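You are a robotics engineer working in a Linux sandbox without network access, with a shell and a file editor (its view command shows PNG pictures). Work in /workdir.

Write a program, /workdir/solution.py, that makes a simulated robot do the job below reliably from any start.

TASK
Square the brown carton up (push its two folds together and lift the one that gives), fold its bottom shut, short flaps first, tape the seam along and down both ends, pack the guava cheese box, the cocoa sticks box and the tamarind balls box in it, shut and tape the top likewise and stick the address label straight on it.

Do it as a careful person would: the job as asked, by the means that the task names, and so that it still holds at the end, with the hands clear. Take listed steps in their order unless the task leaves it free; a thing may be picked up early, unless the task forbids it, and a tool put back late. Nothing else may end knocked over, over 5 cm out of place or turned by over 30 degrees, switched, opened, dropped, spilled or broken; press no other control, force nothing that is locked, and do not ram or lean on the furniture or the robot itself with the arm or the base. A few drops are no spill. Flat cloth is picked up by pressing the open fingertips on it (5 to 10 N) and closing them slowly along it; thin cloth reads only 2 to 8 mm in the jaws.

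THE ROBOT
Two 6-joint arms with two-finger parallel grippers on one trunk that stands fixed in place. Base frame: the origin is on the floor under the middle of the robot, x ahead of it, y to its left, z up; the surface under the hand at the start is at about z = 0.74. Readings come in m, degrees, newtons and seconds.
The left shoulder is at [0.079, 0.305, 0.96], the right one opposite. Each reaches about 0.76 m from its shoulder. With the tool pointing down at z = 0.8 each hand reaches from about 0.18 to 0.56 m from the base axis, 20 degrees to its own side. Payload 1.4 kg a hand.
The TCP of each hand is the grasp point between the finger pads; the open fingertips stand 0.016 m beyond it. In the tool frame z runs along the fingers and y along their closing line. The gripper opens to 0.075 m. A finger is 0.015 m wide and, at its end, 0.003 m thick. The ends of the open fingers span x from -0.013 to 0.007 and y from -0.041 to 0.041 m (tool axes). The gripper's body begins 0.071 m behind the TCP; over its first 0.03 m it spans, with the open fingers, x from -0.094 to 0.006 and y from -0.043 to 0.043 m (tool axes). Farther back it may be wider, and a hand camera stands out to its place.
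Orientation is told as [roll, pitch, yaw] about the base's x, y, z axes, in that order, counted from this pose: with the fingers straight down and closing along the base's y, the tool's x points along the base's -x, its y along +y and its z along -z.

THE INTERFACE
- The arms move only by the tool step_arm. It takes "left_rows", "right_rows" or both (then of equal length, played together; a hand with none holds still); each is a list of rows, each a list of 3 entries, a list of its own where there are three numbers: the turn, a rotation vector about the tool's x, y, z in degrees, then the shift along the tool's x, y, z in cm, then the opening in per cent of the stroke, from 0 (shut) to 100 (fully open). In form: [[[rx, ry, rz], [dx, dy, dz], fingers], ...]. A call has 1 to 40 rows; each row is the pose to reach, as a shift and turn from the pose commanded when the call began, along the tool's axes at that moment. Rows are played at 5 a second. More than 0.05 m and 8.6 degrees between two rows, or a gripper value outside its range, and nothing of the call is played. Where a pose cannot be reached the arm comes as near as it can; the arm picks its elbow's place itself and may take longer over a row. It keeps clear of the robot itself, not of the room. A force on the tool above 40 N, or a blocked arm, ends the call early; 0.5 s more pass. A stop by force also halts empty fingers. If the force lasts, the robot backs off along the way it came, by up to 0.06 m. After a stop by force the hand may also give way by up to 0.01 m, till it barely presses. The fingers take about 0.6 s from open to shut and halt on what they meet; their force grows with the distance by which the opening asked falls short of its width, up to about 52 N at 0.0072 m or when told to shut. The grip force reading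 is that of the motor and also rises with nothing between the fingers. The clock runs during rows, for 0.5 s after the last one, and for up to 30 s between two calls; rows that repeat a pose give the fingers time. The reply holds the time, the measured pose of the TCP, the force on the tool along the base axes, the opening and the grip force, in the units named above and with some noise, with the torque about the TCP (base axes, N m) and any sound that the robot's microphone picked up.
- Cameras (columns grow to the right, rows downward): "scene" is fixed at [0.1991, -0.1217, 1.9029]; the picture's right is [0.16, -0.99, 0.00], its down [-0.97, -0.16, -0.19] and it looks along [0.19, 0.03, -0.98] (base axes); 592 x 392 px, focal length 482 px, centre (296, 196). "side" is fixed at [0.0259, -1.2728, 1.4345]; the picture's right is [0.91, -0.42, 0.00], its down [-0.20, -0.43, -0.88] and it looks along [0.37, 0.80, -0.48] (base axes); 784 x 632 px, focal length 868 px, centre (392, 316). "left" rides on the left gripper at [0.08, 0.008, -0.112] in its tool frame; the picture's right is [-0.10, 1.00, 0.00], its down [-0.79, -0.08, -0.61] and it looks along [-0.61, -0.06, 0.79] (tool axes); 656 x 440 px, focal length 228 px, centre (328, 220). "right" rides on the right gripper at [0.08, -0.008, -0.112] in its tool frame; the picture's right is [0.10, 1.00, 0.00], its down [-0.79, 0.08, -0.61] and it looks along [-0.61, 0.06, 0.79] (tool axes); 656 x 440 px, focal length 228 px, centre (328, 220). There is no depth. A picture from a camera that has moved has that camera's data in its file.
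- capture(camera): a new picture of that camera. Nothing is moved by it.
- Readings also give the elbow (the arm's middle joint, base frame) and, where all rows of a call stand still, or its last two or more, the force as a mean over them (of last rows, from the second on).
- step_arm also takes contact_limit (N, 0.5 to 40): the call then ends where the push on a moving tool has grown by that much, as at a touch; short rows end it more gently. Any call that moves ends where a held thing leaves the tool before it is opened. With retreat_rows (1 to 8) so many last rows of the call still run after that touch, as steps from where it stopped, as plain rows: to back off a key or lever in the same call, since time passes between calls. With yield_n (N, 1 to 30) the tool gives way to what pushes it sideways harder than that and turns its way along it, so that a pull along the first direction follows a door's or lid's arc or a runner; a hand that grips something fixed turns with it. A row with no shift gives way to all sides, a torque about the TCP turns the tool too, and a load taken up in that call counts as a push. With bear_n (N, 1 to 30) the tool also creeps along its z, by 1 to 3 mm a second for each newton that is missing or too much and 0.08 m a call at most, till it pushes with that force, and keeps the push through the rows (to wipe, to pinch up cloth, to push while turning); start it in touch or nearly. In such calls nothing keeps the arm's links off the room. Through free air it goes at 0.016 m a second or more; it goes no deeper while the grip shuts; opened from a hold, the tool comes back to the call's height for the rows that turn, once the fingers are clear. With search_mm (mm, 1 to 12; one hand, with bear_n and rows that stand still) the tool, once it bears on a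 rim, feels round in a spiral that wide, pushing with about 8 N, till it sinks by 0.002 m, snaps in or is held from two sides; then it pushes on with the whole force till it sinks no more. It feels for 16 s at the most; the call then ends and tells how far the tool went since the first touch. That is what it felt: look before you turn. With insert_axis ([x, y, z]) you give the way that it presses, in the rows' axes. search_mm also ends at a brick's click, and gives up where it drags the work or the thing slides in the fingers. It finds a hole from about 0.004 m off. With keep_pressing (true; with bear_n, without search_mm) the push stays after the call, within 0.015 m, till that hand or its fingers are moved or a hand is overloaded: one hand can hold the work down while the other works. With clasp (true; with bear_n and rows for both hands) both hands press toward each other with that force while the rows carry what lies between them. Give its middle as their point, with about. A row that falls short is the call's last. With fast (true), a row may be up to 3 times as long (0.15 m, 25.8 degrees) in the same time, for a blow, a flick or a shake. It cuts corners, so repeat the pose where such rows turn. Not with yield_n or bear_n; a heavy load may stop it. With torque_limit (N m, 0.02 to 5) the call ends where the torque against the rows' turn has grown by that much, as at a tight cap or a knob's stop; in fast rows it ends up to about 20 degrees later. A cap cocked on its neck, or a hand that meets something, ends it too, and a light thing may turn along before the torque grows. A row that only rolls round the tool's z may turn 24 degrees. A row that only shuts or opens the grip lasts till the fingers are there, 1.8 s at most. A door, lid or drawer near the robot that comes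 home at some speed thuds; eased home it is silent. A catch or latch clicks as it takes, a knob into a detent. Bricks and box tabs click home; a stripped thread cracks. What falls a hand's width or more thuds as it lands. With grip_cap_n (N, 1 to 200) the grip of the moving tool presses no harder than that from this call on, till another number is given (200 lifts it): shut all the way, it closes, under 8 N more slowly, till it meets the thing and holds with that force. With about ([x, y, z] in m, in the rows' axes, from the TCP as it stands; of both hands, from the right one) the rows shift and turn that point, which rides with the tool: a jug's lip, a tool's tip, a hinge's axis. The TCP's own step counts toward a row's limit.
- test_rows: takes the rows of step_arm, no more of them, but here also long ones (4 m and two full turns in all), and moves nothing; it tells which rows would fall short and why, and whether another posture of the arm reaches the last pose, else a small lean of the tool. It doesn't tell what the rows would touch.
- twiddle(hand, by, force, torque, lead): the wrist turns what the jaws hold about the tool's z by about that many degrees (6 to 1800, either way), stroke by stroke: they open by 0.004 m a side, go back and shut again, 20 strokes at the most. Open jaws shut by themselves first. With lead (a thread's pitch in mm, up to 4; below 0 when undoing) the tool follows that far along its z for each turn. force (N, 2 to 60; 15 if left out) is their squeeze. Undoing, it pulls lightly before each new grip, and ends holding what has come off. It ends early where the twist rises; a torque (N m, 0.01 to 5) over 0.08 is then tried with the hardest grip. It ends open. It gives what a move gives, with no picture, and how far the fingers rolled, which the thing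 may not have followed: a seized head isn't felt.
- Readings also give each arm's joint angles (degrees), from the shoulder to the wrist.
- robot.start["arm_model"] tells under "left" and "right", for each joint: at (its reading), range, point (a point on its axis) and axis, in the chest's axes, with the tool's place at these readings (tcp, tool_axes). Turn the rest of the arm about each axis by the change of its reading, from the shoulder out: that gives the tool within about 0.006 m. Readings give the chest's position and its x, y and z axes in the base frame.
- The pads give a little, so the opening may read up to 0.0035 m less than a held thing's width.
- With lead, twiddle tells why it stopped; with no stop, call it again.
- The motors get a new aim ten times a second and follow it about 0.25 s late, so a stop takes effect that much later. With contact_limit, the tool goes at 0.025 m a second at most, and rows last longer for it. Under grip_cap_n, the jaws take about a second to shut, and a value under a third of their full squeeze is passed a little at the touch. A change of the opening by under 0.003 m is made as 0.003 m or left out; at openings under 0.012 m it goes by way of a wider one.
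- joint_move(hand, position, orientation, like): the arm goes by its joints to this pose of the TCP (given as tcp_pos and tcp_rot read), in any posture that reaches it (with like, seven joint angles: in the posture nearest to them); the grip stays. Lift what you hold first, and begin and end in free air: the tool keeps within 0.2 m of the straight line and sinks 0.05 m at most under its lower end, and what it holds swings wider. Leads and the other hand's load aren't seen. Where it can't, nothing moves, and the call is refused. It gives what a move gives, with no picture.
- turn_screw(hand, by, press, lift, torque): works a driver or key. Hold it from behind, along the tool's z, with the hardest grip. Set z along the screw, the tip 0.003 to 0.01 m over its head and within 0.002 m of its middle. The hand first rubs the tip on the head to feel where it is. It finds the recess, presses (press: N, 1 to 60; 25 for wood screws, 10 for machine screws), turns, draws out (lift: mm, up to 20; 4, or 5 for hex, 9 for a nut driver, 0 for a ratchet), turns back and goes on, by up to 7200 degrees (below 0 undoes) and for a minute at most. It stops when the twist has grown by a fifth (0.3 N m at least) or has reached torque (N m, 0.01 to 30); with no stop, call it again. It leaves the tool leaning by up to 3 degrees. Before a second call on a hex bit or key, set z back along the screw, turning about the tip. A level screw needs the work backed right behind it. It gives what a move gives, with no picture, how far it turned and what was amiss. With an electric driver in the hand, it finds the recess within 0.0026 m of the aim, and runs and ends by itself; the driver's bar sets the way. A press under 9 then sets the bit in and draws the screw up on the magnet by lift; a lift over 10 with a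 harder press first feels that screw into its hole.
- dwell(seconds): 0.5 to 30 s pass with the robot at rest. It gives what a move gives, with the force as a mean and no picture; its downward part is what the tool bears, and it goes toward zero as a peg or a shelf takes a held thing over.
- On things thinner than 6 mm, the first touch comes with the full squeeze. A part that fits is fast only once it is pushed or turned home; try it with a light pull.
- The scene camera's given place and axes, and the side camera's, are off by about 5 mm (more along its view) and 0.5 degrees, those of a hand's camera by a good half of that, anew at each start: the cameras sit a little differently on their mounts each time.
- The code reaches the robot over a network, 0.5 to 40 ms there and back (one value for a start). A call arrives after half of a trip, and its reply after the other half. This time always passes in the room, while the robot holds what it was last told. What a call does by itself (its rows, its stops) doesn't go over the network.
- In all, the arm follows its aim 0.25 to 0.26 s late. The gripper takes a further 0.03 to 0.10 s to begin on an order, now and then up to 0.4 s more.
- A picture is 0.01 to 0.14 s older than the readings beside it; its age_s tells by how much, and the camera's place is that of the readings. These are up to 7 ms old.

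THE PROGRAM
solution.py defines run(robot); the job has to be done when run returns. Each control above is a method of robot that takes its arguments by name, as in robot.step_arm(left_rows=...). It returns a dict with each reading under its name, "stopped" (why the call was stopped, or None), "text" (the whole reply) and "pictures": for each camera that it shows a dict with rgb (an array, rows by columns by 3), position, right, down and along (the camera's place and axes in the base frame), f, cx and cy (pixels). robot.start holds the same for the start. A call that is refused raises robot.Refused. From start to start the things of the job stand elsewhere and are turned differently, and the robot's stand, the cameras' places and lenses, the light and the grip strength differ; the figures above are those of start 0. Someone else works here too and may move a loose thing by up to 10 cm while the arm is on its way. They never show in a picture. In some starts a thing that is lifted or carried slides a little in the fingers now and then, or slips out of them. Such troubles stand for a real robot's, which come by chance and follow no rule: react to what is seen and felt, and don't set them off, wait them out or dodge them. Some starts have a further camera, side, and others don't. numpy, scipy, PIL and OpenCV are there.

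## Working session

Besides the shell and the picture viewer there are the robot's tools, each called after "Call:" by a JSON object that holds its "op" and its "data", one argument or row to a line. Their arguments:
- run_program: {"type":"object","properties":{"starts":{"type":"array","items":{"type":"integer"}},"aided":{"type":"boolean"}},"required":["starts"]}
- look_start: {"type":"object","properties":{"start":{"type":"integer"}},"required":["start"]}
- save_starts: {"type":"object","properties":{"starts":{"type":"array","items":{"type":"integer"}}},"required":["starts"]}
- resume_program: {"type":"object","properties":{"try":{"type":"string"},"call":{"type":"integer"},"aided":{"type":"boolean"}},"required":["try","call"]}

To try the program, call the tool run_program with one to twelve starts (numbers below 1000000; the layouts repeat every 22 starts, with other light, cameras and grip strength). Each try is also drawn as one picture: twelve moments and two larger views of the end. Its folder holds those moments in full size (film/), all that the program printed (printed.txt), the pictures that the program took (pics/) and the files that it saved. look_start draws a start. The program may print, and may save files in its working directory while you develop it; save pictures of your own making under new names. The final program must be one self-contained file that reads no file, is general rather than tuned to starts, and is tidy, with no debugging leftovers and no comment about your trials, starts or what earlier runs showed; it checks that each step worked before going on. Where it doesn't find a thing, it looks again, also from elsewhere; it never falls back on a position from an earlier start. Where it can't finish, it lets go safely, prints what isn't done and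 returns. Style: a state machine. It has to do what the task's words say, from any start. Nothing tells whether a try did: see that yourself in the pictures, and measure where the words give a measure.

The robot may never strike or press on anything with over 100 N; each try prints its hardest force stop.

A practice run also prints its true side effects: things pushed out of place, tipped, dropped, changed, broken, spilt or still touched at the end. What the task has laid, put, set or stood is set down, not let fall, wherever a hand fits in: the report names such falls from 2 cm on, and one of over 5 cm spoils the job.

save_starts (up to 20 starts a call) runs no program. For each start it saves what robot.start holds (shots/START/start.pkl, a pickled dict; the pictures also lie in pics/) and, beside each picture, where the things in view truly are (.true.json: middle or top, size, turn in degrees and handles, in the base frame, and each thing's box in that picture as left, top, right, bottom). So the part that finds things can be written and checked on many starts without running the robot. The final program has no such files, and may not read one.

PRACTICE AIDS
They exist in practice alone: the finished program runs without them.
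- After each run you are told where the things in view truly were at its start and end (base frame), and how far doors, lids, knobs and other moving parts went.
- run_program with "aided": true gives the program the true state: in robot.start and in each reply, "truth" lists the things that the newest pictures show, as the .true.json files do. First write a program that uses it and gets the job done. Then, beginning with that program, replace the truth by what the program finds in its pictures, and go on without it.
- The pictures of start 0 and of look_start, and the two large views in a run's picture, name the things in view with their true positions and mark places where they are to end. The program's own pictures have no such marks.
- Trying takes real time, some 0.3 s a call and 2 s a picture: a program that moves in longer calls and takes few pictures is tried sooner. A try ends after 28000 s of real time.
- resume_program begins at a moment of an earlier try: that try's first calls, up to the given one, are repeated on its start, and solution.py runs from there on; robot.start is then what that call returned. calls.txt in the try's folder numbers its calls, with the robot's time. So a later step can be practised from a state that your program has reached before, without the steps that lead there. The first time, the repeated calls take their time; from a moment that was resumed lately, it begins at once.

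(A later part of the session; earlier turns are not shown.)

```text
truly, at the end (base frame, m): brown carton middle [0.353, -0.11, 0.792], turned 91.0 degrees; guava cheese box middle [0.413, -0.163, 0.763], turned -2.0 degrees; brown carton inside top [0.425, -0.109, 0.748], turned 91.0 degrees; cocoa sticks box middle [0.422, -0.105, 0.761], turned -1.0 degrees; tamarind balls box middle [0.404, -0.052, 0.766], turned -177.0 degrees; address label middle [0.392, -0.105, 0.845], turned -178.0 degrees; red tape gun middle [0.475, -0.608, 0.769], turned -10.0 degrees
truly, parts that move: brown carton left wall turns from 90 (shut) to 0 (open) degrees: 2 at the start, 2 to 135 on the way, 89 at the end; brown carton left bottom flap turns from 90 (shut) to 0 (open) degrees: 0 at the start, 0 to 96.8 on the way, 89.7 at the end; brown carton front bottom flap turns from 90 (shut) to 0 (open) degrees: 0 at the start, 0 to 90.4 on the way, 90 at the end; brown carton left top flap turns from 90 (shut) to 0 (open) degrees: 0 at the start, 0 to 98.4 on the way, 90 at the end; brown carton front top flap turns from 90 (shut) to 0 (open) degrees: 0 at the start, -3.8 to 90.4 on the way, 90.3 at the end; brown carton back wall turns from 90 (shut) to 0 (open) degrees: 178 at the start, 45 to 178 on the way, 91 at the end; brown carton back bottom flap turns from 90 (shut) to 0 (open) degrees: 0 at the start, -1.3 to 90.3 on the way, 90 at the end; brown carton back top flap turns from 90 (shut) to 0 (open) degrees: 0 at the start, -2.2 to 90.3 on the way, 90.2 at the end
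Done.

start 130: the program ran to its end; ended at 1188 s after 787 calls; force stops 0; side effects: none; picture: runs/169_start130/film.png
truly, at the start (base frame, m): guava cheese box middle [0.452, 0.111, 0.756], turned 10.0 degrees; brown carton inside top [0.548, -0.129, 0.813], turned -173.0 degrees; cocoa sticks box middle [0.361, 0.034, 0.758], turned -91.0 degrees; tamarind balls box middle [0.449, 0.194, 0.759], turned 166.0 degrees; address label middle [0.543, 0.14, 0.815], turned -90.0 degrees; brown carton right bottom flap middle [0.369, -0.113, 0.744], turned to -0.0 degrees (shut 90.0, open 0.0); brown carton back bottom flap middle [0.404, -0.104, 0.751], turned to 0.0 degrees (shut 90.0, open 0.0); brown carton right wall middle [0.379, -0.194, 0.744], turned to 2.0 degrees (shut 90.0, open 0.0); brown carton back wall middle [0.414, -0.19, 0.751], turned to 178.0 degrees (shut 90.0, open 0.0); brown carton right top flap middle [0.39, -0.276, 0.744], turned to -0.0 degrees (shut 90.0, open 0.0); brown carton back top flap middle [0.425, -0.276, 0.751], turned to 0.0 degrees (shut 90.0, open 0.0); brown carton front bottom flap middle [0.543, -0.087, 0.742], turned to 0.0 degrees (shut 90.0, open 0.0); brown carton left bottom flap middle [0.578, -0.087, 0.748], turned to 0.0 degrees (shut 90.0, open 0.0); brown carton left wall middle [0.588, -0.169, 0.748], turned to 2.0 degrees (shut 90.0, open 0.0); brown carton front top flap middle [0.564, -0.259, 0.742], turned to 0.0 degrees (shut 90.0, open 0.0); brown carton left top flap middle [0.598, -0.25, 0.748], turned to 0.0 degrees (shut 90.0, open 0.0)
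truly, at the end (base frame, m): brown carton middle [0.354, -0.11, 0.792], turned 89.0 degrees; guava cheese box middle [0.414, -0.053, 0.763], turned 1.0 degrees; brown carton inside top [0.425, -0.111, 0.748], turned 89.0 degrees; cocoa sticks box middle [0.427, -0.168, 0.765], turned 178.0 degrees; tamarind balls box middle [0.406, -0.107, 0.762], turned 179.0 degrees; address label middle [0.39, -0.104, 0.845], turned -179.0 degrees; red tape gun middle [0.504, -0.546, 0.769], turned 9.0 degrees
truly, parts that move: brown carton right bottom flap turns from 90 (shut) to 0 (open) degrees: -0 at the start, -0 to 96.9 on the way, 89.7 at the end; brown carton back bottom flap turns from 90 (shut) to 0 (open) degrees: 0 at the start, -2.8 to 90.3 on the way, 90 at the end; brown carton right wall turns from 90 (shut) to 0 (open) degrees: 2 at the start, 2 to 135 on the way, 89.9 at the end; brown carton back wall turns from 90 (shut) to 0 (open) degrees: 178 at the start, 45 to 178 on the way, 90.1 at the end; brown carton right top flap turns from 90 (shut) to 0 (open) degrees: -0 at the start, -0 to 91.4 on the way, 90 at the end; brown carton back top flap turns from 90 (shut) to 0 (open) degrees: 0 at the start, -3.3 to 90.3 on the way, 90.3 at the end; brown carton front bottom flap turns from 90 (shut) to 0 (open) degrees: 0 at the start, 0 to 90.4 on the way, 90 at the end; brown carton left bottom flap turns from 90 (shut) to 0 (open) degrees: 0 at the start, 0 to 94.7 on the way, 89.7 at the end
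Done.

start 131: the program ran to its end; ended at 1225 s after 791 calls; force stops 0; side effects: none; picture: runs/169_start131/film.png
truly, at the start (base frame, m): guava cheese box middle [0.38, 0.028, 0.756], turned 83.0 degrees; brown carton inside top [0.423, -0.23, 0.813], turned -124.0 degrees; cocoa sticks box middle [0.522, -0.036, 0.758], turned 163.0 degrees; tamarind balls box middle [0.335, 0.164, 0.759], turned -99.0 degrees; address label middle [0.487, 0.126, 0.815], turned -76.0 degrees; brown carton back bottom flap middle [0.309, -0.322, 0.751], turned to 0.0 degrees (shut 90.0, open 0.0); brown carton back wall middle [0.38, -0.371, 0.751], turned to 178.0 degrees (shut 90.0, open 0.0); brown carton right bottom flap middle [0.292, -0.353, 0.744], turned to -0.0 degrees (shut 90.0, open 0.0); brown carton front bottom flap middle [0.388, -0.207, 0.742], turned to 0.0 degrees (shut 90.0, open 0.0); brown carton right wall middle [0.36, -0.4, 0.744], turned to 2.0 degrees (shut 90.0, open 0.0); brown carton left bottom flap middle [0.411, -0.18, 0.748], turned to 0.0 degrees (shut 90.0, open 0.0); brown carton left wall middle [0.479, -0.226, 0.748], turned to 2.0 degrees (shut 90.0, open 0.0); brown carton back top flap middle [0.451, -0.42, 0.751], turned to 0.0 degrees (shut 90.0, open 0.0); brown carton right top flap middle [0.428, -0.446, 0.744], turned to -0.0 degrees (shut 90.0, open 0.0); brown carton front top flap middle [0.531, -0.304, 0.742], turned to 0.0 degrees (shut 90.0, open 0.0); brown carton left top flap middle [0.547, -0.273, 0.748], turned to 0.0 degrees (shut 90.0, open 0.0)
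truly, at the end (base frame, m): brown carton middle [0.36, -0.164, 0.792], turned 90.0 degrees; guava cheese box middle [0.421, -0.107, 0.763], turned 4.0 degrees; brown carton inside top [0.432, -0.164, 0.748], turned 90.0 degrees; cocoa sticks box middle [0.429, -0.159, 0.761], turned 179.0 degrees; tamarind balls box middle [0.411, -0.218, 0.766], turned 179.0 degrees; address label middle [0.4, -0.161, 0.845], turned -179.0 degrees; red tape gun middle [0.445, -0.587, 0.769], turned 23.0 degrees
truly, parts that move: brown carton back bottom flap turns from 90 (shut) to 0 (open) degrees: 0 at the start, -4.3 to 90.3 on the way, 90 at the end; brown carton back wall turns from 90 (shut) to 0 (open) degrees: 178 at the start, 45 to 178 on the way, 90.4 at the end; brown carton right bottom flap turns from 90 (shut) to 0 (open) degrees: -0 at the start, -0 to 96.1 on the way, 89.7 at the end; brown carton front bottom flap turns from 90 (shut) to 0 (open) degrees: 0 at the start, 0 to 90.3 on the way, 90 at the end; brown carton right wall turns from 90 (shut) to 0 (open) degrees: 2 at the start, 2 to 135 on the way, 89.6 at the end; brown carton left bottom flap turns from 90 (shut) to 0 (open) degrees: 0 at the start, 0 to 96.2 on the way, 89.7 at the end; brown carton left wall turns from 90 (shut) to 0 (open) degrees: 2 at the start, 2 to 135 on the way, 89.6 at the end; brown carton back top flap turns from 90 (shut) to 0 (open) degrees: 0 at the start, -2.2 to 90.3 on the way, 90.3 at the end
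Done.

start 132: the program ran to its end; ended at 1376 s after 912 calls; force stops 0; side effects: none; picture: runs/169_start132/film.png
truly, at the start (base frame, m): brown carton middle [0.417, -0.239, 0.742], turned -63.0 degrees; guava cheese box middle [0.467, -0.026, 0.756], turned -93.0 degrees; brown carton inside top [0.377, -0.259, 0.813], turned -63.0 degrees; cocoa sticks box middle [0.634, -0.163, 0.758], turned -8.0 degrees; tamarind balls box middle [0.324, -0.055, 0.759], turned 12.0 degrees; address label middle [0.603, 0.012, 0.815], turned -104.0 degrees; brown carton front bottom flap middle [0.34, -0.279, 0.742], turned to 0.0 degrees (shut 90.0, open 0.0); brown carton left bottom flap middle [0.327, -0.246, 0.748], turned to 0.0 degrees (shut 90.0, open 0.0); brown carton back bottom flap middle [0.404, -0.403, 0.751], turned to 0.0 degrees (shut 90.0, open 0.0); brown carton left wall middle [0.401, -0.208, 0.748], turned to 2.0 degrees (shut 90.0, open 0.0); brown carton right bottom flap middle [0.424, -0.432, 0.744], turned to -0.0 degrees (shut 90.0, open 0.0); brown carton back wall middle [0.481, -0.363, 0.751], turned to 178.0 degrees (shut 90.0, open 0.0); brown carton left top flap middle [0.474, -0.17, 0.748], turned to 0.0 degrees (shut 90.0, open 0.0); brown carton front top flap middle [0.493, -0.199, 0.742], turned to 0.0 degrees (shut 90.0, open 0.0); brown carton back top flap middle [0.558, -0.323, 0.751], turned to 0.0 degrees (shut 90.0, open 0.0); brown carton right top flap middle [0.57, -0.356, 0.744], turned to -0.0 degrees (shut 90.0, open 0.0)
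truly, at the end (base frame, m): brown carton middle [0.357, -0.115, 0.792], turned 91.0 degrees; guava cheese box middle [0.417, -0.059, 0.763], turned -176.0 degrees; brown carton inside top [0.428, -0.114, 0.748], turned 91.0 degrees; cocoa sticks box middle [0.424, -0.114, 0.761], turned 1.0 degrees; tamarind balls box middle [0.41, -0.171, 0.766], turned -2.0 degrees; address label middle [0.392, -0.108, 0.845], turned -176.0 degrees; red tape gun middle [0.5, -0.575, 0.769], turned 22.0 degrees
truly, parts that move: brown carton front bottom flap turns from 90 (shut) to 0 (open) degrees: 0 at the start, 0 to 90.4 on the way, 90 at the end; brown carton left bottom flap turns from 90 (shut) to 0 (open) degrees: 0 at the start, 0 to 96.2 on the way, 89.7 at the end; brown carton back bottom flap turns from 90 (shut) to 0 (open) degrees: 0 at the start, -1.3 to 90.3 on the way, 90 at the end; brown carton left wall turns from 90 (shut) to 0 (open) degrees: 2 at the start, 2 to 135 on the way, 90 at the end; brown carton right bottom flap turns from 90 (shut) to 0 (open) degrees: -0 at the start, -0 to 102.2 on the way, 89.7 at the end; brown carton back wall turns from 90 (shut) to 0 (open) degrees: 178 at the start, 45 to 178 on the way, 90 at the end; brown carton left top flap turns from 90 (shut) to 0 (open) degrees: 0 at the start, 0 to 98.5 on the way, 90 at the end; brown carton front top flap turns from 90 (shut) to 0 (open) degrees: 0 at the start, -3.8 to 90.4 on the way, 90.3 at the end
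Done.

start 133: the program ran to its end; ended at 553 s after 262 calls; force stops 0; side effects: none; picture: runs/169_start133/film.png
truly, at the start (base frame, m): guava cheese box middle [0.278, 0.185, 0.756], turned 98.0 degrees; brown carton inside top [0.254, -0.142, 0.813], turned -109.0 degrees; cocoa sticks box middle [0.362, 0.065, 0.758], turned 5.0 degrees; tamarind balls box middle [0.2, 0.041, 0.759], turned -131.0 degrees; address label middle [0.421, 0.176, 0.815], turned -94.0 degrees; brown carton front top flap middle [0.378, -0.183, 0.742], turned to 0.0 degrees (shut 90.0, open 0.0); brown carton left top flap middle [0.386, -0.149, 0.748], turned to 0.0 degrees (shut 90.0, open 0.0); brown carton left wall middle [0.307, -0.123, 0.748], turned to 2.0 degrees (shut 90.0, open 0.0); brown carton back top flap middle [0.334, -0.316, 0.751], turned to 0.0 degrees (shut 90.0, open 0.0); brown carton back wall middle [0.252, -0.289, 0.751], turned to 178.0 degrees (shut 90.0, open 0.0); brown carton right top flap middle [0.319, -0.348, 0.744], turned to -0.0 degrees (shut 90.0, open 0.0); brown carton left bottom flap middle [0.229, -0.096, 0.748], turned to 0.0 degrees (shut 90.0, open 0.0); brown carton front bottom flap middle [0.214, -0.128, 0.742], turned to 0.0 degrees (shut 90.0, open 0.0); brown carton right wall middle [0.241, -0.322, 0.744], turned to 2.0 degrees (shut 90.0, open 0.0); brown carton back bottom flap middle [0.17, -0.261, 0.751], turned to 0.0 degrees (shut 90.0, open 0.0); brown carton right bottom flap middle [0.162, -0.296, 0.744], turned to -0.0 degrees (shut 90.0, open 0.0)
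truly, at the end (base frame, m): guava cheese box middle [0.278, 0.185, 0.756], turned 98.0 degrees; brown carton inside top [0.254, -0.142, 0.813], turned -109.0 degrees; cocoa sticks box middle [0.362, 0.065, 0.758], turned 5.0 degrees; tamarind balls box middle [0.2, 0.041, 0.759], turned -131.0 degrees; address label middle [0.421, 0.176, 0.815], turned -94.0 degrees; red tape gun middle [0.376, -0.514, 0.769], turned 27.0 degrees
truly, parts that move: brown carton front top flap turns from 90 (shut) to 0 (open) degrees: 0 at the start, 0 to 0 on the way, 0 at the end; brown carton left top flap turns from 90 (shut) to 0 (open) degrees: 0 at the start, 0 to 0 on the way, 0 at the end; brown carton left wall turns from 90 (shut) to 0 (open) degrees: 2 at the start, 2 to 2 on the way, 2 at the end; brown carton back top flap turns from 90 (shut) to 0 (open) degrees: 0 at the start, 0 to 0 on the way, 0 at the end; brown carton back wall turns from 90 (shut) to 0 (open) degrees: 178 at the start, 178 to 178 on the way, 178 at the end; brown carton right top flap turns from 90 (shut) to 0 (open) degrees: -0 at the start, -0 to -0 on the way, -0 at the end; brown carton left bottom flap turns from 90 (shut) to 0 (open) degrees: 0 at the start, 0 to 0 on the way, 0 at the end; brown carton front bottom flap turns from 90 (shut) to 0 (open) degrees: 0 at the start, 0 to 0 on the way, 0 at the end
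While trying to survey the table: the brown carton is not to be seen.
While trying to survey the table: the brown carton is not to be seen.
While trying to survey the table: the brown carton is not to be seen.
While trying to survey the table: the brown carton is not to be seen.
While trying to survey the table: the brown carton is not to be seen.
While trying to survey the table: the brown carton is not to be seen.
Not done: survey the table; lay out the work; make room; slide the flat carton into reach; square the carton up; stand it on its top; fold the bottom shut; tape the bottom; put the tape gun down; lay the carton on its end; stand it on its bottom; pack the first box; pack the second box; pack the third box; fold the top shut; tape the top; put the tape gun back; lay the label on; press the label down

start 134: the program ran to its end; ended at 1227 s after 828 calls; force stops 0; side effects: none; picture: runs/169_start134/film.png
truly, at the start (base frame, m): brown carton middle [0.399, -0.11, 0.742], turned -3.0 degrees; guava cheese box middle [0.344, 0.06, 0.756], turned 5.0 degrees; brown carton inside top [0.397, -0.154, 0.813], turned -3.0 degrees; cocoa sticks box middle [0.426, 0.144, 0.758], turned -18.0 degrees; tamarind balls box middle [0.479, 0.315, 0.759], turned 31.0 degrees; address label middle [0.589, 0.226, 0.815], turned -120.0 degrees; brown carton left top flap middle [0.369, -0.025, 0.748], turned to 0.0 degrees (shut 90.0, open 0.0); brown carton left wall middle [0.364, -0.107, 0.748], turned to 2.0 degrees (shut 90.0, open 0.0); brown carton front top flap middle [0.405, -0.023, 0.742], turned to 0.0 degrees (shut 90.0, open 0.0); brown carton left bottom flap middle [0.359, -0.19, 0.748], turned to 0.0 degrees (shut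 90.0, open 0.0); brown carton front bottom flap middle [0.394, -0.196, 0.742], turned to 0.0 degrees (shut 90.0, open 0.0); brown carton back top flap middle [0.544, -0.032, 0.751], turned to 0.0 degrees (shut 90.0, open 0.0); label feeder middle [0.622, 0.207, 0.777], turned -120.0 degrees; brown carton back wall middle [0.539, -0.118, 0.751], turned to 178.0 degrees (shut 90.0, open 0.0); brown carton back bottom flap middle [0.534, -0.204, 0.751], turned to 0.0 degrees (shut 90.0, open 0.0); brown carton right bottom flap middle [0.569, -0.202, 0.744], turned to -0.0 degrees (shut 90.0, open 0.0)
truly, at the end (base frame, m): brown carton middle [0.353, -0.103, 0.792], turned 90.0 degrees; guava cheese box middle [0.415, -0.16, 0.763], turned 177.0 degrees; brown carton inside top [0.425, -0.103, 0.748], turned 90.0 degrees; cocoa sticks box middle [0.424, -0.045, 0.765], turned 1.0 degrees; tamarind balls box middle [0.404, -0.101, 0.762], turned 0.0 degrees; address label middle [0.391, -0.101, 0.845], turned 180.0 degrees; red tape gun middle [0.55, -0.471, 0.769], turned 9.0 degrees
truly, parts that move: brown carton left top flap turns from 90 (shut) to 0 (open) degrees: 0 at the start, 0 to 96 on the way, 90 at the end; brown carton left wall turns from 90 (shut) to 0 (open) degrees: 2 at the start, 2 to 135 on the way, 89.8 at the end; brown carton front top flap turns from 90 (shut) to 0 (open) degrees: 0 at the start, -3.9 to 90.4 on the way, 90.3 at the end; brown carton left bottom flap turns from 90 (shut) to 0 (open) degrees: 0 at the start, 0 to 94.7 on the way, 89.7 at the end; brown carton front bottom flap turns from 90 (shut) to 0 (open) degrees: 0 at the start, -2 to 90.4 on the way, 90 at the end; brown carton back top flap turns from 90 (shut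) to 0 (open) degrees: 0 at the start, -1.9 to 90.3 on the way, 90.2 at the end; brown carton back wall turns from 90 (shut) to 0 (open) degrees: 178 at the start, 45 to 178 on the way, 90.2 at the end; brown carton back bottom flap turns from 90 (shut) to 0 (open) degrees: 0 at the start, -5.3 to 90.3 on the way, 90 at the end
Done.

start 135: the program ran to its end; ended at 1260 s after 811 calls; force stops 0; side effects: none; picture: runs/169_start135/film.png
truly, at the start (base frame, m): brown carton middle [0.505, -0.149, 0.742], turned -78.0 degrees; guava cheese box middle [0.475, 0.258, 0.756], turned -82.0 degrees; brown carton inside top [0.461, -0.158, 0.813], turned -78.0 degrees; cocoa sticks box middle [0.666, 0.059, 0.758], turned -1.0 degrees; tamarind balls box middle [0.498, 0.073, 0.759], turned -19.0 degrees; address label middle [0.684, 0.173, 0.815], turned -79.0 degrees; brown carton left bottom flap middle [0.417, -0.132, 0.748], turned to 0.0 degrees (shut 90.0, open 0.0); brown carton front bottom flap middle [0.421, -0.167, 0.742], turned to 0.0 degrees (shut 90.0, open 0.0); brown carton left wall middle [0.498, -0.114, 0.748], turned to 2.0 degrees (shut 90.0, open 0.0); brown carton back bottom flap middle [0.451, -0.304, 0.751], turned to 0.0 degrees (shut 90.0, open 0.0); brown carton right bottom flap middle [0.462, -0.337, 0.744], turned to -0.0 degrees (shut 90.0, open 0.0); brown carton back wall middle [0.535, -0.285, 0.751], turned to 178.0 degrees (shut 90.0, open 0.0); brown carton left top flap middle [0.578, -0.097, 0.748], turned to 0.0 degrees (shut 90.0, open 0.0); brown carton front top flap middle [0.589, -0.13, 0.742], turned to 0.0 degrees (shut 90.0, open 0.0); brown carton back top flap middle [0.619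, -0.267, 0.751], turned to 0.0 degrees (shut 90.0, open 0.0); brown carton right top flap middle [0.623, -0.302, 0.744], turned to -0.0 degrees (shut 90.0, open 0.0)
truly, at the end (base frame, m): brown carton middle [0.353, -0.113, 0.792], turned 91.0 degrees; guava cheese box middle [0.412, -0.11, 0.759], turned 2.0 degrees; brown carton inside top [0.425, -0.112, 0.748], turned 91.0 degrees; cocoa sticks box middle [0.426, -0.054, 0.765], turned 2.0 degrees; tamarind balls box middle [0.403, -0.167, 0.766], turned 0.0 degrees; address label middle [0.391, -0.113, 0.845], turned -178.0 degrees; red tape gun middle [0.512, -0.49, 0.769], turned 4.0 degrees
truly, parts that move: brown carton left bottom flap turns from 90 (shut) to 0 (open) degrees: 0 at the start, 0 to 95.2 on the way, 89.7 at the end; brown carton front bottom flap turns from 90 (shut) to 0 (open) degrees: 0 at the start, -1.7 to 90.4 on the way, 90 at the end; brown carton left wall turns from 90 (shut) to 0 (open) degrees: 2 at the start, 2 to 135 on the way, 89.8 at the end; brown carton back bottom flap turns from 90 (shut) to 0 (open) degrees: 0 at the start, -3.6 to 90.3 on the way, 90 at the end; brown carton right bottom flap turns from 90 (shut) to 0 (open) degrees: -0 at the start, -0 to 94.7 on the way, 89.7 at the end; brown carton back wall turns from 90 (shut) to 0 (open) degrees: 178 at the start, 45 to 178 on the way, 90.2 at the end; brown carton left top flap turns from 90 (shut) to 0 (open) degrees: 0 at the start, 0 to 94.2 on the way, 90 at the end; brown carton front top flap turns from 90 (shut) to 0 (open) degrees: 0 at the start, -4 to 90.4 on the way, 90.3 at the end
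Done.

start 145: the program ran to its end; ended at 1203 s after 764 calls; force stops 0; side effects: none; picture: runs/169_start145/film.png
truly, at the start (base frame, m): brown carton middle [0.295, -0.157, 0.742], turned -86.0 degrees; guava cheese box middle [0.229, 0.1, 0.756], turned -96.0 degrees; brown carton inside top [0.25, -0.16, 0.813], turned -86.0 degrees; cocoa sticks box middle [0.52, 0.011, 0.758], turned 7.0 degrees; tamarind balls box middle [0.325, 0.048, 0.759], turned -153.0 degrees; address label middle [0.329, 0.195, 0.815], turned -65.0 degrees; brown carton back wall middle [0.305, -0.296, 0.751], turned to 178.0 degrees (shut 90.0, open 0.0); brown carton front top flap middle [0.381, -0.151, 0.742], turned to 0.0 degrees (shut 90.0, open 0.0); brown carton back top flap middle [0.391, -0.29, 0.751], turned to 0.0 degrees (shut 90.0, open 0.0); brown carton left wall middle [0.292, -0.121, 0.748], turned to 2.0 degrees (shut 90.0, open 0.0); brown carton left top flap middle [0.375, -0.116, 0.748], turned to 0.0 degrees (shut 90.0, open 0.0); brown carton right wall middle [0.307, -0.331, 0.744], turned to 2.0 degrees (shut 90.0, open 0.0); brown carton right top flap middle [0.389, -0.325, 0.744], turned to -0.0 degrees (shut 90.0, open 0.0); brown carton front bottom flap middle [0.209, -0.163, 0.742], turned to 0.0 degrees (shut 90.0, open 0.0); brown carton back bottom flap middle [0.218, -0.302, 0.751], turned to 0.0 degrees (shut 90.0, open 0.0); brown carton left bottom flap middle [0.21, -0.127, 0.748], turned to 0.0 degrees (shut 90.0, open 0.0)
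truly, at the end (base frame, m): brown carton middle [0.347, -0.107, 0.792], turned 91.0 degrees; guava cheese box middle [0.404, -0.164, 0.763], turned 178.0 degrees; brown carton inside top [0.419, -0.106, 0.748], turned 91.0 degrees; cocoa sticks box middle [0.416, -0.106, 0.761], turned 180.0 degrees; tamarind balls box middle [0.399, -0.049, 0.766], turned 2.0 degrees; address label middle [0.384, -0.104, 0.845], turned -177.0 degrees; red tape gun middle [0.387, -0.541, 0.769], turned 14.0 degrees
truly, parts that move: brown carton back wall turns from 90 (shut) to 0 (open) degrees: 178 at the start, 45 to 178 on the way, 90.2 at the end; brown carton front top flap turns from 90 (shut) to 0 (open) degrees: 0 at the start, -4.3 to 90.4 on the way, 90.3 at the end; brown carton back top flap turns from 90 (shut) to 0 (open) degrees: 0 at the start, -1.8 to 90.3 on the way, 90.2 at the end; brown carton left wall turns from 90 (shut) to 0 (open) degrees: 2 at the start, 2 to 135 on the way, 89.8 at the end; brown carton left top flap turns from 90 (shut) to 0 (open) degrees: 0 at the start, 0 to 94.5 on the way, 90 at the end; brown carton right wall turns from 90 (shut) to 0 (open) degrees: 2 at the start, 2 to 135 on the way, 89.8 at the end; brown carton right top flap turns from 90 (shut) to 0 (open) degrees: -0 at the start, -0 to 92.9 on the way, 90 at the end; brown carton front bottom flap turns from 90 (shut) to 0 (open) degrees: 0 at the start, 0 to 90.3 on the way, 90 at the end
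Done.

start 146: the program ran to its end; ended at 597 s after 274 calls; force stops 0; side effects: none; picture: runs/169_start146/film.png
truly, at the start (base frame, m): brown carton middle [0.297, -0.304, 0.742], turned 4.0 degrees; guava cheese box middle [0.352, 0.073, 0.756], turned 157.0 degrees; brown carton inside top [0.3, -0.349, 0.813], turned 4.0 degrees; cocoa sticks box middle [0.397, -0.093, 0.758], turned 106.0 degrees; tamarind balls box middle [0.266, -0.063, 0.759], turned -131.0 degrees; address label middle [0.539, -0.002, 0.815], turned -53.0 degrees; brown carton left bottom flap middle [0.267, -0.389, 0.748], turned to 0.0 degrees (shut 90.0, open 0.0); brown carton front bottom flap middle [0.303, -0.39, 0.742], turned to 0.0 degrees (shut 90.0, open 0.0); brown carton left wall middle [0.262, -0.307, 0.748], turned to 2.0 degrees (shut 90.0, open 0.0); brown carton back bottom flap middle [0.442, -0.381, 0.751], turned to 0.0 degrees (shut 90.0, open 0.0); brown carton back wall middle [0.436, -0.295, 0.751], turned to 178.0 degrees (shut 90.0, open 0.0); brown carton left top flap middle [0.256, -0.224, 0.748], turned to 0.0 degrees (shut 90.0, open 0.0); brown carton right bottom flap middle [0.477, -0.375, 0.744], turned to -0.0 degrees (shut 90.0, open 0.0); brown carton front top flap middle [0.291, -0.218, 0.742], turned to 0.0 degrees (shut 90.0, open 0.0); brown carton back top flap middle [0.43, -0.209, 0.751], turned to 0.0 degrees (shut 90.0, open 0.0); brown carton right top flap middle [0.466, -0.21, 0.744], turned to -0.0 degrees (shut 90.0, open 0.0)
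truly, at the end (base frame, m): brown carton middle [0.297, -0.304, 0.742], turned 4.0 degrees; guava cheese box middle [0.352, 0.073, 0.756], turned 157.0 degrees; brown carton inside top [0.3, -0.349, 0.813], turned 4.0 degrees; cocoa sticks box middle [0.397, -0.093, 0.758], turned 106.0 degrees; tamarind balls box middle [0.266, -0.063, 0.759], turned -131.0 degrees; address label middle [0.539, -0.002, 0.815], turned -53.0 degrees; red tape gun middle [0.425, -0.589, 0.769], turned 24.0 degrees; brown carton back bottom flap middle [0.442, -0.381, 0.751], turned to 0.0 degrees (shut 90.0, open 0.0)
truly, parts that move: brown carton left bottom flap turns from 90 (shut) to 0 (open) degrees: 0 at the start, 0 to 0 on the way, 0 at the end; brown carton front bottom flap turns from 90 (shut) to 0 (open) degrees: 0 at the start, 0 to 0 on the way, 0 at the end; brown carton left wall turns from 90 (shut) to 0 (open) degrees: 2 at the start, 2 to 2 on the way, 2 at the end; brown carton back bottom flap turns from 90 (shut) to 0 (open) degrees: 0 at the start, 0 to 0 on the way, 0 at the end; brown carton back wall turns from 90 (shut) to 0 (open) degrees: 178 at the start, 178 to 178 on the way, 178 at the end; brown carton left top flap turns from 90 (shut) to 0 (open) degrees: 0 at the start, 0 to 0 on the way, 0 at the end; brown carton right bottom flap turns from 90 (shut) to 0 (open) degrees: -0 at the start, -0 to -0 on the way, -0 at the end; brown carton front top flap turns from 90 (shut) to 0 (open) degrees: 0 at the start, 0 to 0 on the way, 0 at the end
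While trying to survey the table: the address label is not to be seen.
While trying to survey the table: the address label is not to be seen.
While trying to survey the table: the address label is not to be seen.
While trying to survey the table: the address label is not to be seen.
While trying to survey the table: the address label is not to be seen.
While trying to survey the table: the tamarind balls box is not to be seen.
Not done: survey the table; lay out the work; make room; slide the flat carton into reach; square the carton up; stand it on its top; fold the bottom shut; tape the bottom; put the tape gun down; lay the carton on its end; stand it on its bottom; pack the first box; pack the second box; pack the third box; fold the top shut; tape the top; put the tape gun back; lay the label on; press the label down
```

```bash
cd /workdir && ls runs/169_start133 runs/169_start133/pics | head -60 && cat dev.py && cat parts/d_vision.py
```

```text
runs/169_start133:
calls.txt
film
film.png
pics
printed.txt
solution.py

runs/169_start133/pics:
000_left.json
000_left.png
000_right.json
000_right.png
000_scene.json
000_scene.png
000_side.json
000_side.png
006_scene.json
006_scene.png
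009_left.json
009_left.png
011_left.json
011_left.png
013_left.json
013_left.png
016_left.json
016_left.png
018_left.json
018_left.png
021_left.json
021_left.png
023_left.json
023_left.png
025_left.json
025_left.png
028_left.json
028_left.png
030_left.json
030_left.png
034_right.json
034_right.png
037_right.json
037_right.png
039_right.json
039_right.png
041_right.json
041_right.png
044_right.json
044_right.png
046_right.json
046_right.png
048_right.json
048_right.png
051_right.json
051_right.png
054_right.json
054_right.png
057_right.json
057_right.png
059_scene.json
import sys,glob,pickle,os,time; sys.path.insert(0,'/workdir')
import job
from job import *
from PIL import Image
np.set_printoptions(suppress=True,linewidth=220,precision=3)
def overlay(v,things,scale=1,at=None,half=0.2,px=360):
    im=v.rgb.copy(); off=np.zeros(2)
    if at is not None:
        c,d=v.project(np.array(at,float)); r=min(v.focal*half/max(d,0.05),300); scale=px/(2*r); off=c-r
        im=cv2.warpAffine(im,np.c_[np.eye(2)*scale,-off*scale],(px,px),flags=cv2.INTER_CUBIC)
    for t in things:
        B=t.blocks() if hasattr(t,'blocks') else t; m=np.zeros(im.shape[:2],np.uint8)
        for p,d in zip(*v.project(B)):
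            if d.min()>0.02: cv2.fillConvexPoly(m,cv2.convexHull((((p-off)*scale)*16).astype(np.int32)),1,shift=4)
        cv2.drawContours(im,cv2.findContours(m,cv2.RETR_LIST,cv2.CHAIN_APPROX_NONE)[0],-1,(0,255,255),1)
    return im
def sheet(ims,fn='/workdir/tmp/a.png',n=4):
    ims=list(ims); n=min(n,len(ims)); ims+=[ims[0]*0]*(-len(ims)%n)
    Image.fromarray(np.vstack([np.hstack(ims[i:i+n]) for i in range(0,len(ims),n)])).save(fn)
def true_xy(T,w):
    out={}
    for th,k in[(w.gun,'red tape gun'),(w.label,'address label'),(w.carton,'brown carton')]+[(b,b.name) for b in w.boxes]:
        if k in T:
            t=T[k]; P=Pose(t['centre'],rz(t['yaw']))
            if th is w.carton: P=P@Pose((0.07,0,0))
            if th is w.label: P=P.turned(rz(90))
            out[th]=np.r_[P.p[:2],P.yaw]
    return out
def errs(T,w):
    return ' '.join(f"{th.name[:4]}({(th.x[0]-x[0])*1e3:.0f},{(th.x[1]-x[1])*1e3:.0f},{nearest(th.x[2]-x[2],0,180 if th in w.boxes else 360):.1f})" for th,x in true_xy(T,w).items())
def compliance(a,P,at=TIP):
    return np.array([(a.order(P.pressing(f,at))@at-a.order(P.pressing(-f,at))@at)/2*1e3 for f in np.eye(3)]).T
def plan_map(j,S=420):
    w=j.world; im=np.full((int(S*0.85),int(S*1.3),3),255,np.uint8)
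    uv=lambda p:np.c_[(0.5-p[:,1])*S,(0.85-p[:,0])*S].astype(np.int32)
    def d(B,c):
        for b in B: cv2.polylines(im,[cv2.convexHull(uv(np.asarray(b)))],True,c,1)
    t=w.top; d([(block(-t.half[0],t.half[0])+t.origin[0])@t.axes[0]],(0,160,0)); d([w.leaflet],(0,0,0)); d(j.zones or [],(200,200,255)); d([block((-0.2,-0.42,0.84),(0.15,0.42,0.89))],(120,120,120))
    for th,c in zip(w.things+[w.label],((150,90,30),(255,0,0),(60,60,60),(255,100,160),(255,140,0),(0,160,0),(0,0,255))):
        if th.on_table: d(th.bulk(),c)
    return im
def up(g):
    if isinstance(g,Gun) and len(g.x)==3:
        g.x=np.r_[g.x,0]; g.sigma=np.r_[g.sigma,0]
        if g.home is not None: g.home=np.r_[g.home,0]
def load(f):
    """A state pickle, with the attributes that were added since."""
    j,*rest=pickle.load(open(f,'rb'))
    class R: start=pickle.load(open('/workdir/shots/0/start.pkl','rb'))
    n=Job(R)
    for a,b in zip(*[[k,k.rig,k.world,k.label,*k.rig.arms,*k.world.things] for k in(j,n)]):
        for key,v in vars(b).items(): vars(a).setdefault(key,v)
    if j.gun.home is None: j.gun.home=j.gun.pose
    if isinstance(j.gun.home,Pose): j.gun.home=np.r_[j.gun.home.p[:2],j.gun.home.yaw]
    up(j.gun)
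    return j,*rest
def classes(v):
    v=copy.copy(v); v.rgb=(np.array([(120,170,110),(170,120,60),(255,140,0),(255,130,170),(220,0,0),(0,110,0),(90,90,90),(0,0,255),(255,255,255)])[v.colour]*(1-0.6*v.robot[...,None])).astype(np.uint8); return v
def show(items,half=0.12,px=250,n=6):
    """items: 'run_start:call'; pictures and colour classes with the thing as it is fitted now"""
    ims=[]
    for it in items:
        r,c=it.split(':'); w,t,views,T=pickle.load(open(f'/workdir/runs/{r.replace("_","_start")}/im/{int(c):04d}.pkl','rb')); up(w.gun); ok=w.locate(t,views)
        print(it,t.name,ok,t.x[:4],[round(outline_match(w.evidence(t,[v])),2) for v in views])
        ims+=[overlay(u,[t],at=t.blocks().mean((0,1)),half=half,px=px) for v in views for u in(v,classes(v))]
    sheet(ims,n=n)
def st(run,name,k=0):
    """The job at the k-th entry of a state; run as '108_16'."""
    d='/workdir/runs/'+run.replace('_','_start'); n=re.findall(r'\[(\d+)\] t=\d+ '+name,open(d+'/log.txt').read())[k]; print(run,name,n,end=': '); return load(f'{d}/st/{n}.pkl')[0]
# ------------------------------------------------------------------------------ vision

# Tints as log(red / green) and log(blue / green), counted from the table's own.
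TINTS = {'table': [(0, 0), (-0.02, -0.1)],
         'card': [(0.36, -0.12), (0.31, -0.04), (0.42, -0.28)],
         'orange': [(0.55, -0.55), (0.62, -1.0), (0.7, -1.6)],
         'pink': [(0.45, 0.25), (0.68, 0.29), (0.95, 0.36)],
         'red': [(0.95, 0.12), (1.4, 0.05)],
         'green': [(-0.17, -0.06), (-0.3, -0.22), (-0.55, -0.4)],
         'grey': [(0.12, 0.24), (0.19, 0.17)],
         'blue': [(-0.15, 0.5)]}
COLOURS = list(TINTS) + ['white']
FINGERTIPS = np.array([(0.005, -0.0394, 0.016), (0.005, 0.0394, 0.016)])


class Mount:
    """The calibration of a fixed camera: its shift and its turn."""

    def __init__(self):
        self.x = np.zeros(6)
        self.sigma = np.array([0.005, 0.005, 0.01, 0.5, 0.5, 0.5])


class View:
    """One picture, sorted into colours, with the camera's pose and the arms' bulk at that time."""

    def __init__(self, picture, owner, arms, table_tints):
        self.rgb, self.owner = np.asarray(picture['rgb']), owner
        self.size = self.rgb.shape[:2]
        self.focal, self.centre = picture['f'], np.array([picture['cx'], picture['cy']]) - 0.5
        axes = np.column_stack([picture['right'], picture['down'], picture['along']])
        self.told = Pose(picture['position'], Rotation.from_matrix(axes).as_matrix())
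        self.postures = {arm: (arm.joints(arm.footing.inverse() @ arm.pose) - arm.x[:6], arm.opening)
                         for arm in arms}
        if owner in arms:
            self.told = owner.reading.inverse() @ self.told
        self.colour = self.sort_colours(table_tints.setdefault(owner, []))
        self.robot = None
        self.mask_robot()

    @property
    def mount(self):
        return self.told @ Pose(self.owner.x[-6:-3], rotation(self.owner.x[-3:]))

    @property
    def pose(self):
        if self.owner not in self.postures:
            return self.mount
        arm = self.owner
        return arm.footing @ arm.tool(self.postures[arm][0] + arm.x[:6]) @ self.mount

    def project(self, points, pose=None):
        """The pixels of points, and their depths."""
        local = (pose or self.pose).inverse() @ points
        depth = local[..., 2]
        return self.centre + self.focal * local[..., :2] / np.maximum(depth, 0.01)[..., None], depth

    def on_table(self, pixels):
        """Where the rays of pixels meet the table's plane."""
        pose = self.pose
        rays = np.c_[(pixels - self.centre) / self.focal, np.ones(len(pixels))] @ pose.R.T
        return pose.p + rays * (TABLE - pose.p[2]) / np.minimum(rays[:, 2:], -1e-3)

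    def sort_colours(self, known_tints):
        logs = np.log(cv2.GaussianBlur(self.rgb.astype(np.float32), (0, 0), 0.7) + 4)
        tint = logs[..., [0, 2, 1]] - logs[..., 1:2] * (1, 1, 0)
        rows, columns = np.mgrid[:self.size[0]:4, :self.size[1]:4].reshape(2, -1)
        sample, spots = tint[rows, columns], self.on_table(np.c_[columns, rows])
        green = ((np.abs(spots[:, :2] - (0.45, -0.2)) < (0.14, 0.45)).all(1)
                 & (sample[:, 0] < 0.15) & (sample @ (1, 0.6, 0) < -0.14))
        if green.sum() > 150:
            known_tints.append(np.median(sample[green], 0))
        if not known_tints:
            return np.full(self.size, COLOURS.index('blue'))
        tint -= np.median(known_tints, 0)
        kinds = [(k, shade) for k, shades in enumerate(TINTS.values()) for shade in shades]
        distances = [(tint[..., 0] - u) ** 2 + 0.6 * (tint[..., 1] - v) ** 2 for _, (u, v) in kinds]
        colour = np.array([k for k, _ in kinds])[np.argmin(distances, 0)]
        colour[(colour == COLOURS.index('grey')) & (tint[..., 2] > 0.05)] = COLOURS.index('white')
        colour[(colour == COLOURS.index('table')) & (tint[..., 2] < -1.15)] = COLOURS.index('grey')
        colour[(colour == COLOURS.index('table')) & within_print(logs[..., 0])] = COLOURS.index('green')
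        return colour.astype(np.uint8)

    def shows(self, colour):
        return (self.colour == COLOURS.index(colour)).astype(np.uint8)

    def mask_robot(self):
        self.robot = np.zeros(self.size, np.uint8)
        for arm, (q, opening) in self.postures.items():
            balls = arm.balls(q + arm.x[:6], opening)
            for pixel, depth, radius in zip(*self.project(balls[:, :3]), balls[:, 3]):
                if depth > radius + 0.03:
                    slant = math.hypot(self.focal, norm(pixel - self.centre))
                    cv2.circle(self.robot, pixel.round().astype(int).tolist(),
                               int(slant * (radius + 0.004) / depth) + 2, 1, -1)

    def draw(self, blocks):
        """The blocks' silhouette, and the edges of their outlines as pairs of corner numbers."""
        mask, edges = np.zeros(self.size, np.uint8), []
        for k, (pixels, depths) in enumerate(zip(*self.project(blocks))):
            if depths.min() > 0.02:
                hull = cv2.convexHull(pixels.astype(np.float32), returnPoints=False).ravel()
                cv2.fillConvexPoly(mask, (pixels[hull] * 16).round().astype(np.int32), 1, shift=4)
                edges += zip(8 * k + hull, 8 * k + np.roll(hull, -1))
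        return mask, np.array(edges, int).reshape(-1, 2)

    def evidence(self, thing, others):
        """Per pixel: 1 in the thing's colours, -1 in others, 0 where something may hide it.

        Thin print on it is passed over, and white amid its colours counts half, as a gleam.
        """
        weights = np.array([thing.colours.get(name, -1) for name in COLOURS], np.float32)
        shown = cv2.morphologyEx(weights[self.colour], cv2.MORPH_CLOSE, np.ones((5, 5)))
        shown += np.float32((shown == 0) & (cv2.blur(np.float32(shown == 1), (61, 61)) > 0.05)) / 2
        hidden = self.robot.copy()
        for other in others:
            hidden |= cv2.dilate(self.draw(other.bulk())[0], np.ones((3, 3)))
        return shown * (1 - hidden)

    def outline(self, thing):
        """Pixels round a thing's silhouette, as a function that follows the thing, and their normals."""
        mask, edges = self.draw(thing.blocks())
        corners = self.project(thing.blocks().reshape(-1, 3))[0]
        counts = np.minimum(norm(corners[edges[:, 1]] - corners[edges[:, 0]]) / 3, 25).astype(int)
        first, last = np.repeat(edges, counts, 0).T
        share = np.concatenate([[]] + [(np.arange(n) + 0.5) / n for n in counts])[:, None]
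        outward = unit(corners[last] - corners[first])[:, ::-1] * (1, -1)

        def samples():
            points = thing.blocks().reshape(-1, 3)
            return self.project(points[first] * (1 - share) + points[last] * share)[0]

        outer = look_up(mask, samples() + 2 * outward) == 0
        return lambda: samples()[outer], outward[outer]

    def outline_term(self, thing, evidence, reach):
        """Match the thing's outline to colour steps within reach; gives the misfit's function."""
        samples, outward = self.outline(thing)
        pixels = samples()
        steps = np.arange(-reach - 3, reach + 3) + 0.5
        profile = look_up(evidence, pixels[:, None] + steps[:, None] * outward[:, None])
        windows = np.lib.stride_tricks.sliding_window_view(profile, 6, axis=1)
        contrast = windows @ np.repeat([1 / 6, -1 / 6], 3)
        offsets = np.arange(-reach, reach + 1)
        best = (contrast - 0.15 * np.abs(offsets) / reach).argmax(1)
        each = np.arange(len(best))
        found = pixels + outward * (offsets[best] + windows[each, best].sum(1) / 2)[:, None]
        good = contrast[each, best] > 0.65
        if good.sum() < 4:
            return None
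        return lambda: ((samples() - found) * outward).sum(1)[good]


def within_print(brightness):
    """What thin bright lines enclose. Only its printed frame tells the green box's gleam from the table."""
    lines = cv2.morphologyEx(brightness, cv2.MORPH_TOPHAT, np.ones((7, 7))) > 0.08
    return ndimage.binary_opening(ndimage.binary_fill_holes(lines), iterations=6)


def look_up(image, pixels):
    """Interpolate an image at a row or at rows of pixels; 0 outside of it."""
    if not pixels.size:
        return np.zeros(pixels.shape[:-1])
    rows = pixels.astype(np.float32).reshape(-1, *pixels.shape[-2:])
    return cv2.remap(image, rows, None, cv2.INTER_LINEAR).reshape(pixels.shape[:-1])


def improve(priors, terms, tolerance):
    """One robust Gauss-Newton step on the x of all that priors names.

    Each term is a function that gives misfits in pixels, with what it depends on.
    """
    slots = [(item, k) for item in priors for k in np.flatnonzero(item.sigma)]
    normal = np.eye(len(slots))
    slope = np.array([(item.x[k] - priors[item][k]) / item.sigma[k] for item, k in slots])
    for function, depends in terms:
        misfit = function()
        jacobian = np.zeros((len(misfit), len(slots)))
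        for column, (item, k) in enumerate(slots):
            if item in depends:
                item.x[k] += 1e-3 * item.sigma[k]
                jacobian[:, column] = (function() - misfit) / 1e-3
                item.x[k] -= 1e-3 * item.sigma[k]
        weighted = jacobian.T / (tolerance + misfit ** 2 / tolerance) ** 2
        normal += weighted @ jacobian
        slope += weighted @ misfit
    for (item, k), step in zip(slots, np.linalg.solve(normal, slope)):
        item.x[k] -= step * item.sigma[k]


def fit(priors, evidence, reaches, extra_terms=()):
    """Fit outlines from coarse to fine; evidence holds an image for each (thing, view)."""
    for reach in reaches:
        terms = [(view.outline_term(thing, image, reach), (thing, view.owner))
                 for (thing, view), image in evidence.items()]
        improve(priors, [term for term in terms if term[0]] + list(extra_terms), reach / 2.5)


def inner_points(thing, count=90):
    """Points spread through the thing, in its own frame."""
    random, parts = np.random.default_rng(0), thing.shape()
    edges = parts[:, [4, 2, 1]] - parts[:, :1]
    volumes = norm(edges).prod(1)
    chosen = random.choice(len(parts), count, p=volumes / volumes.sum())
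    return parts[chosen, 0] + np.einsum('ni,nij->nj', random.random((count, 3)), edges[chosen])


def agreement(evidence, points):
    """How well each point of some rows of points lies in the thing's colours, from -1 to 1."""
    total, seen = 0, 0
    for (_, view), image in evidence.items():
        pixels, depths = view.project(points)
        values = look_up(image, pixels) * (depths > 0.03)
        total, seen = total + values, seen + np.abs(values)
    return total / np.maximum(seen, 1)


def outline_match(evidence, slack=3):
    """The share of the outline in view that has the thing's colours inside and others outside."""
    matches, seen = 0, 10
    for (thing, view), image in evidence.items():
        samples, outward = view.outline(thing)
        inside, outside = (look_up(image, samples() + step * outward) for step in (-slack, slack))
        matches += ((inside > 0.4) & (outside < -0.4)).sum()
        seen += (np.abs(inside * outside) > 0.16).sum()
    return matches / seen


def is_there(thing, evidence):
    """Whether the pictures speak for the thing's place, and less against it."""
    votes = agreement(evidence, thing.pose @ inner_points(thing)[None])
    return (votes > 0.2).mean() > max(0.25, 1.2 * (votes < -0.2).mean())


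def is_gone(thing, evidence):
    return (agreement(evidence, thing.pose @ inner_points(thing)[None]) < -0.2).mean() > 0.4


def search(thing, evidence, spots, yaws):
    """Put the thing at the spot and the yaw that agree best with the pictures."""
    points = inner_points(thing)
    scores = np.array([agreement(evidence, spots[:, None] + points @ rz(yaw).T).mean(1) for yaw in yaws])
    k, spot = np.unravel_index(scores.argmax(), scores.shape)
    thing.put(Pose(spots[spot], rz(yaws[k])))


def grid(centre, half_x, half_y, step):
    """Spots on the table round a centre."""
    x, y = np.mgrid[-half_x:half_x + 1e-6:step, -half_y:half_y + 1e-6:step].reshape(2, -1)
    return np.c_[x + centre[0], y + centre[1], np.full(len(x), TABLE)]


def fingertip_term(views):
    """Ties a hand's camera to the open fingers, whose tips stand still in all of its pictures."""
    view = views[0]
    shade = np.median([other.rgb[..., 1] for other in views], 0).astype(np.float32)
    patch = np.dstack(np.meshgrid(np.arange(-20, 20, 0.25), np.arange(-16, 32, 0.25)))
    tips = []
    for expected in view.project(FINGERTIPS, view.told)[0]:
        values = look_up(shade, expected + patch)
        dark, light = np.percentile(values, 4), np.median(values[:80])
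        if dark > 0.75 * light:
            raise Trouble(f'the {view.owner.name} camera does not show the fingers')
        finger = (expected + patch)[largest_patch(values < (dark + light) / 2)]
        top = finger[:, 1].min()
        tips.append((finger[finger[:, 1] < top + 2, 0].mean(), top))
    return lambda: np.tile((view.project(FINGERTIPS, view.mount)[0] - tips).ravel(), 10), (view.owner,)
```

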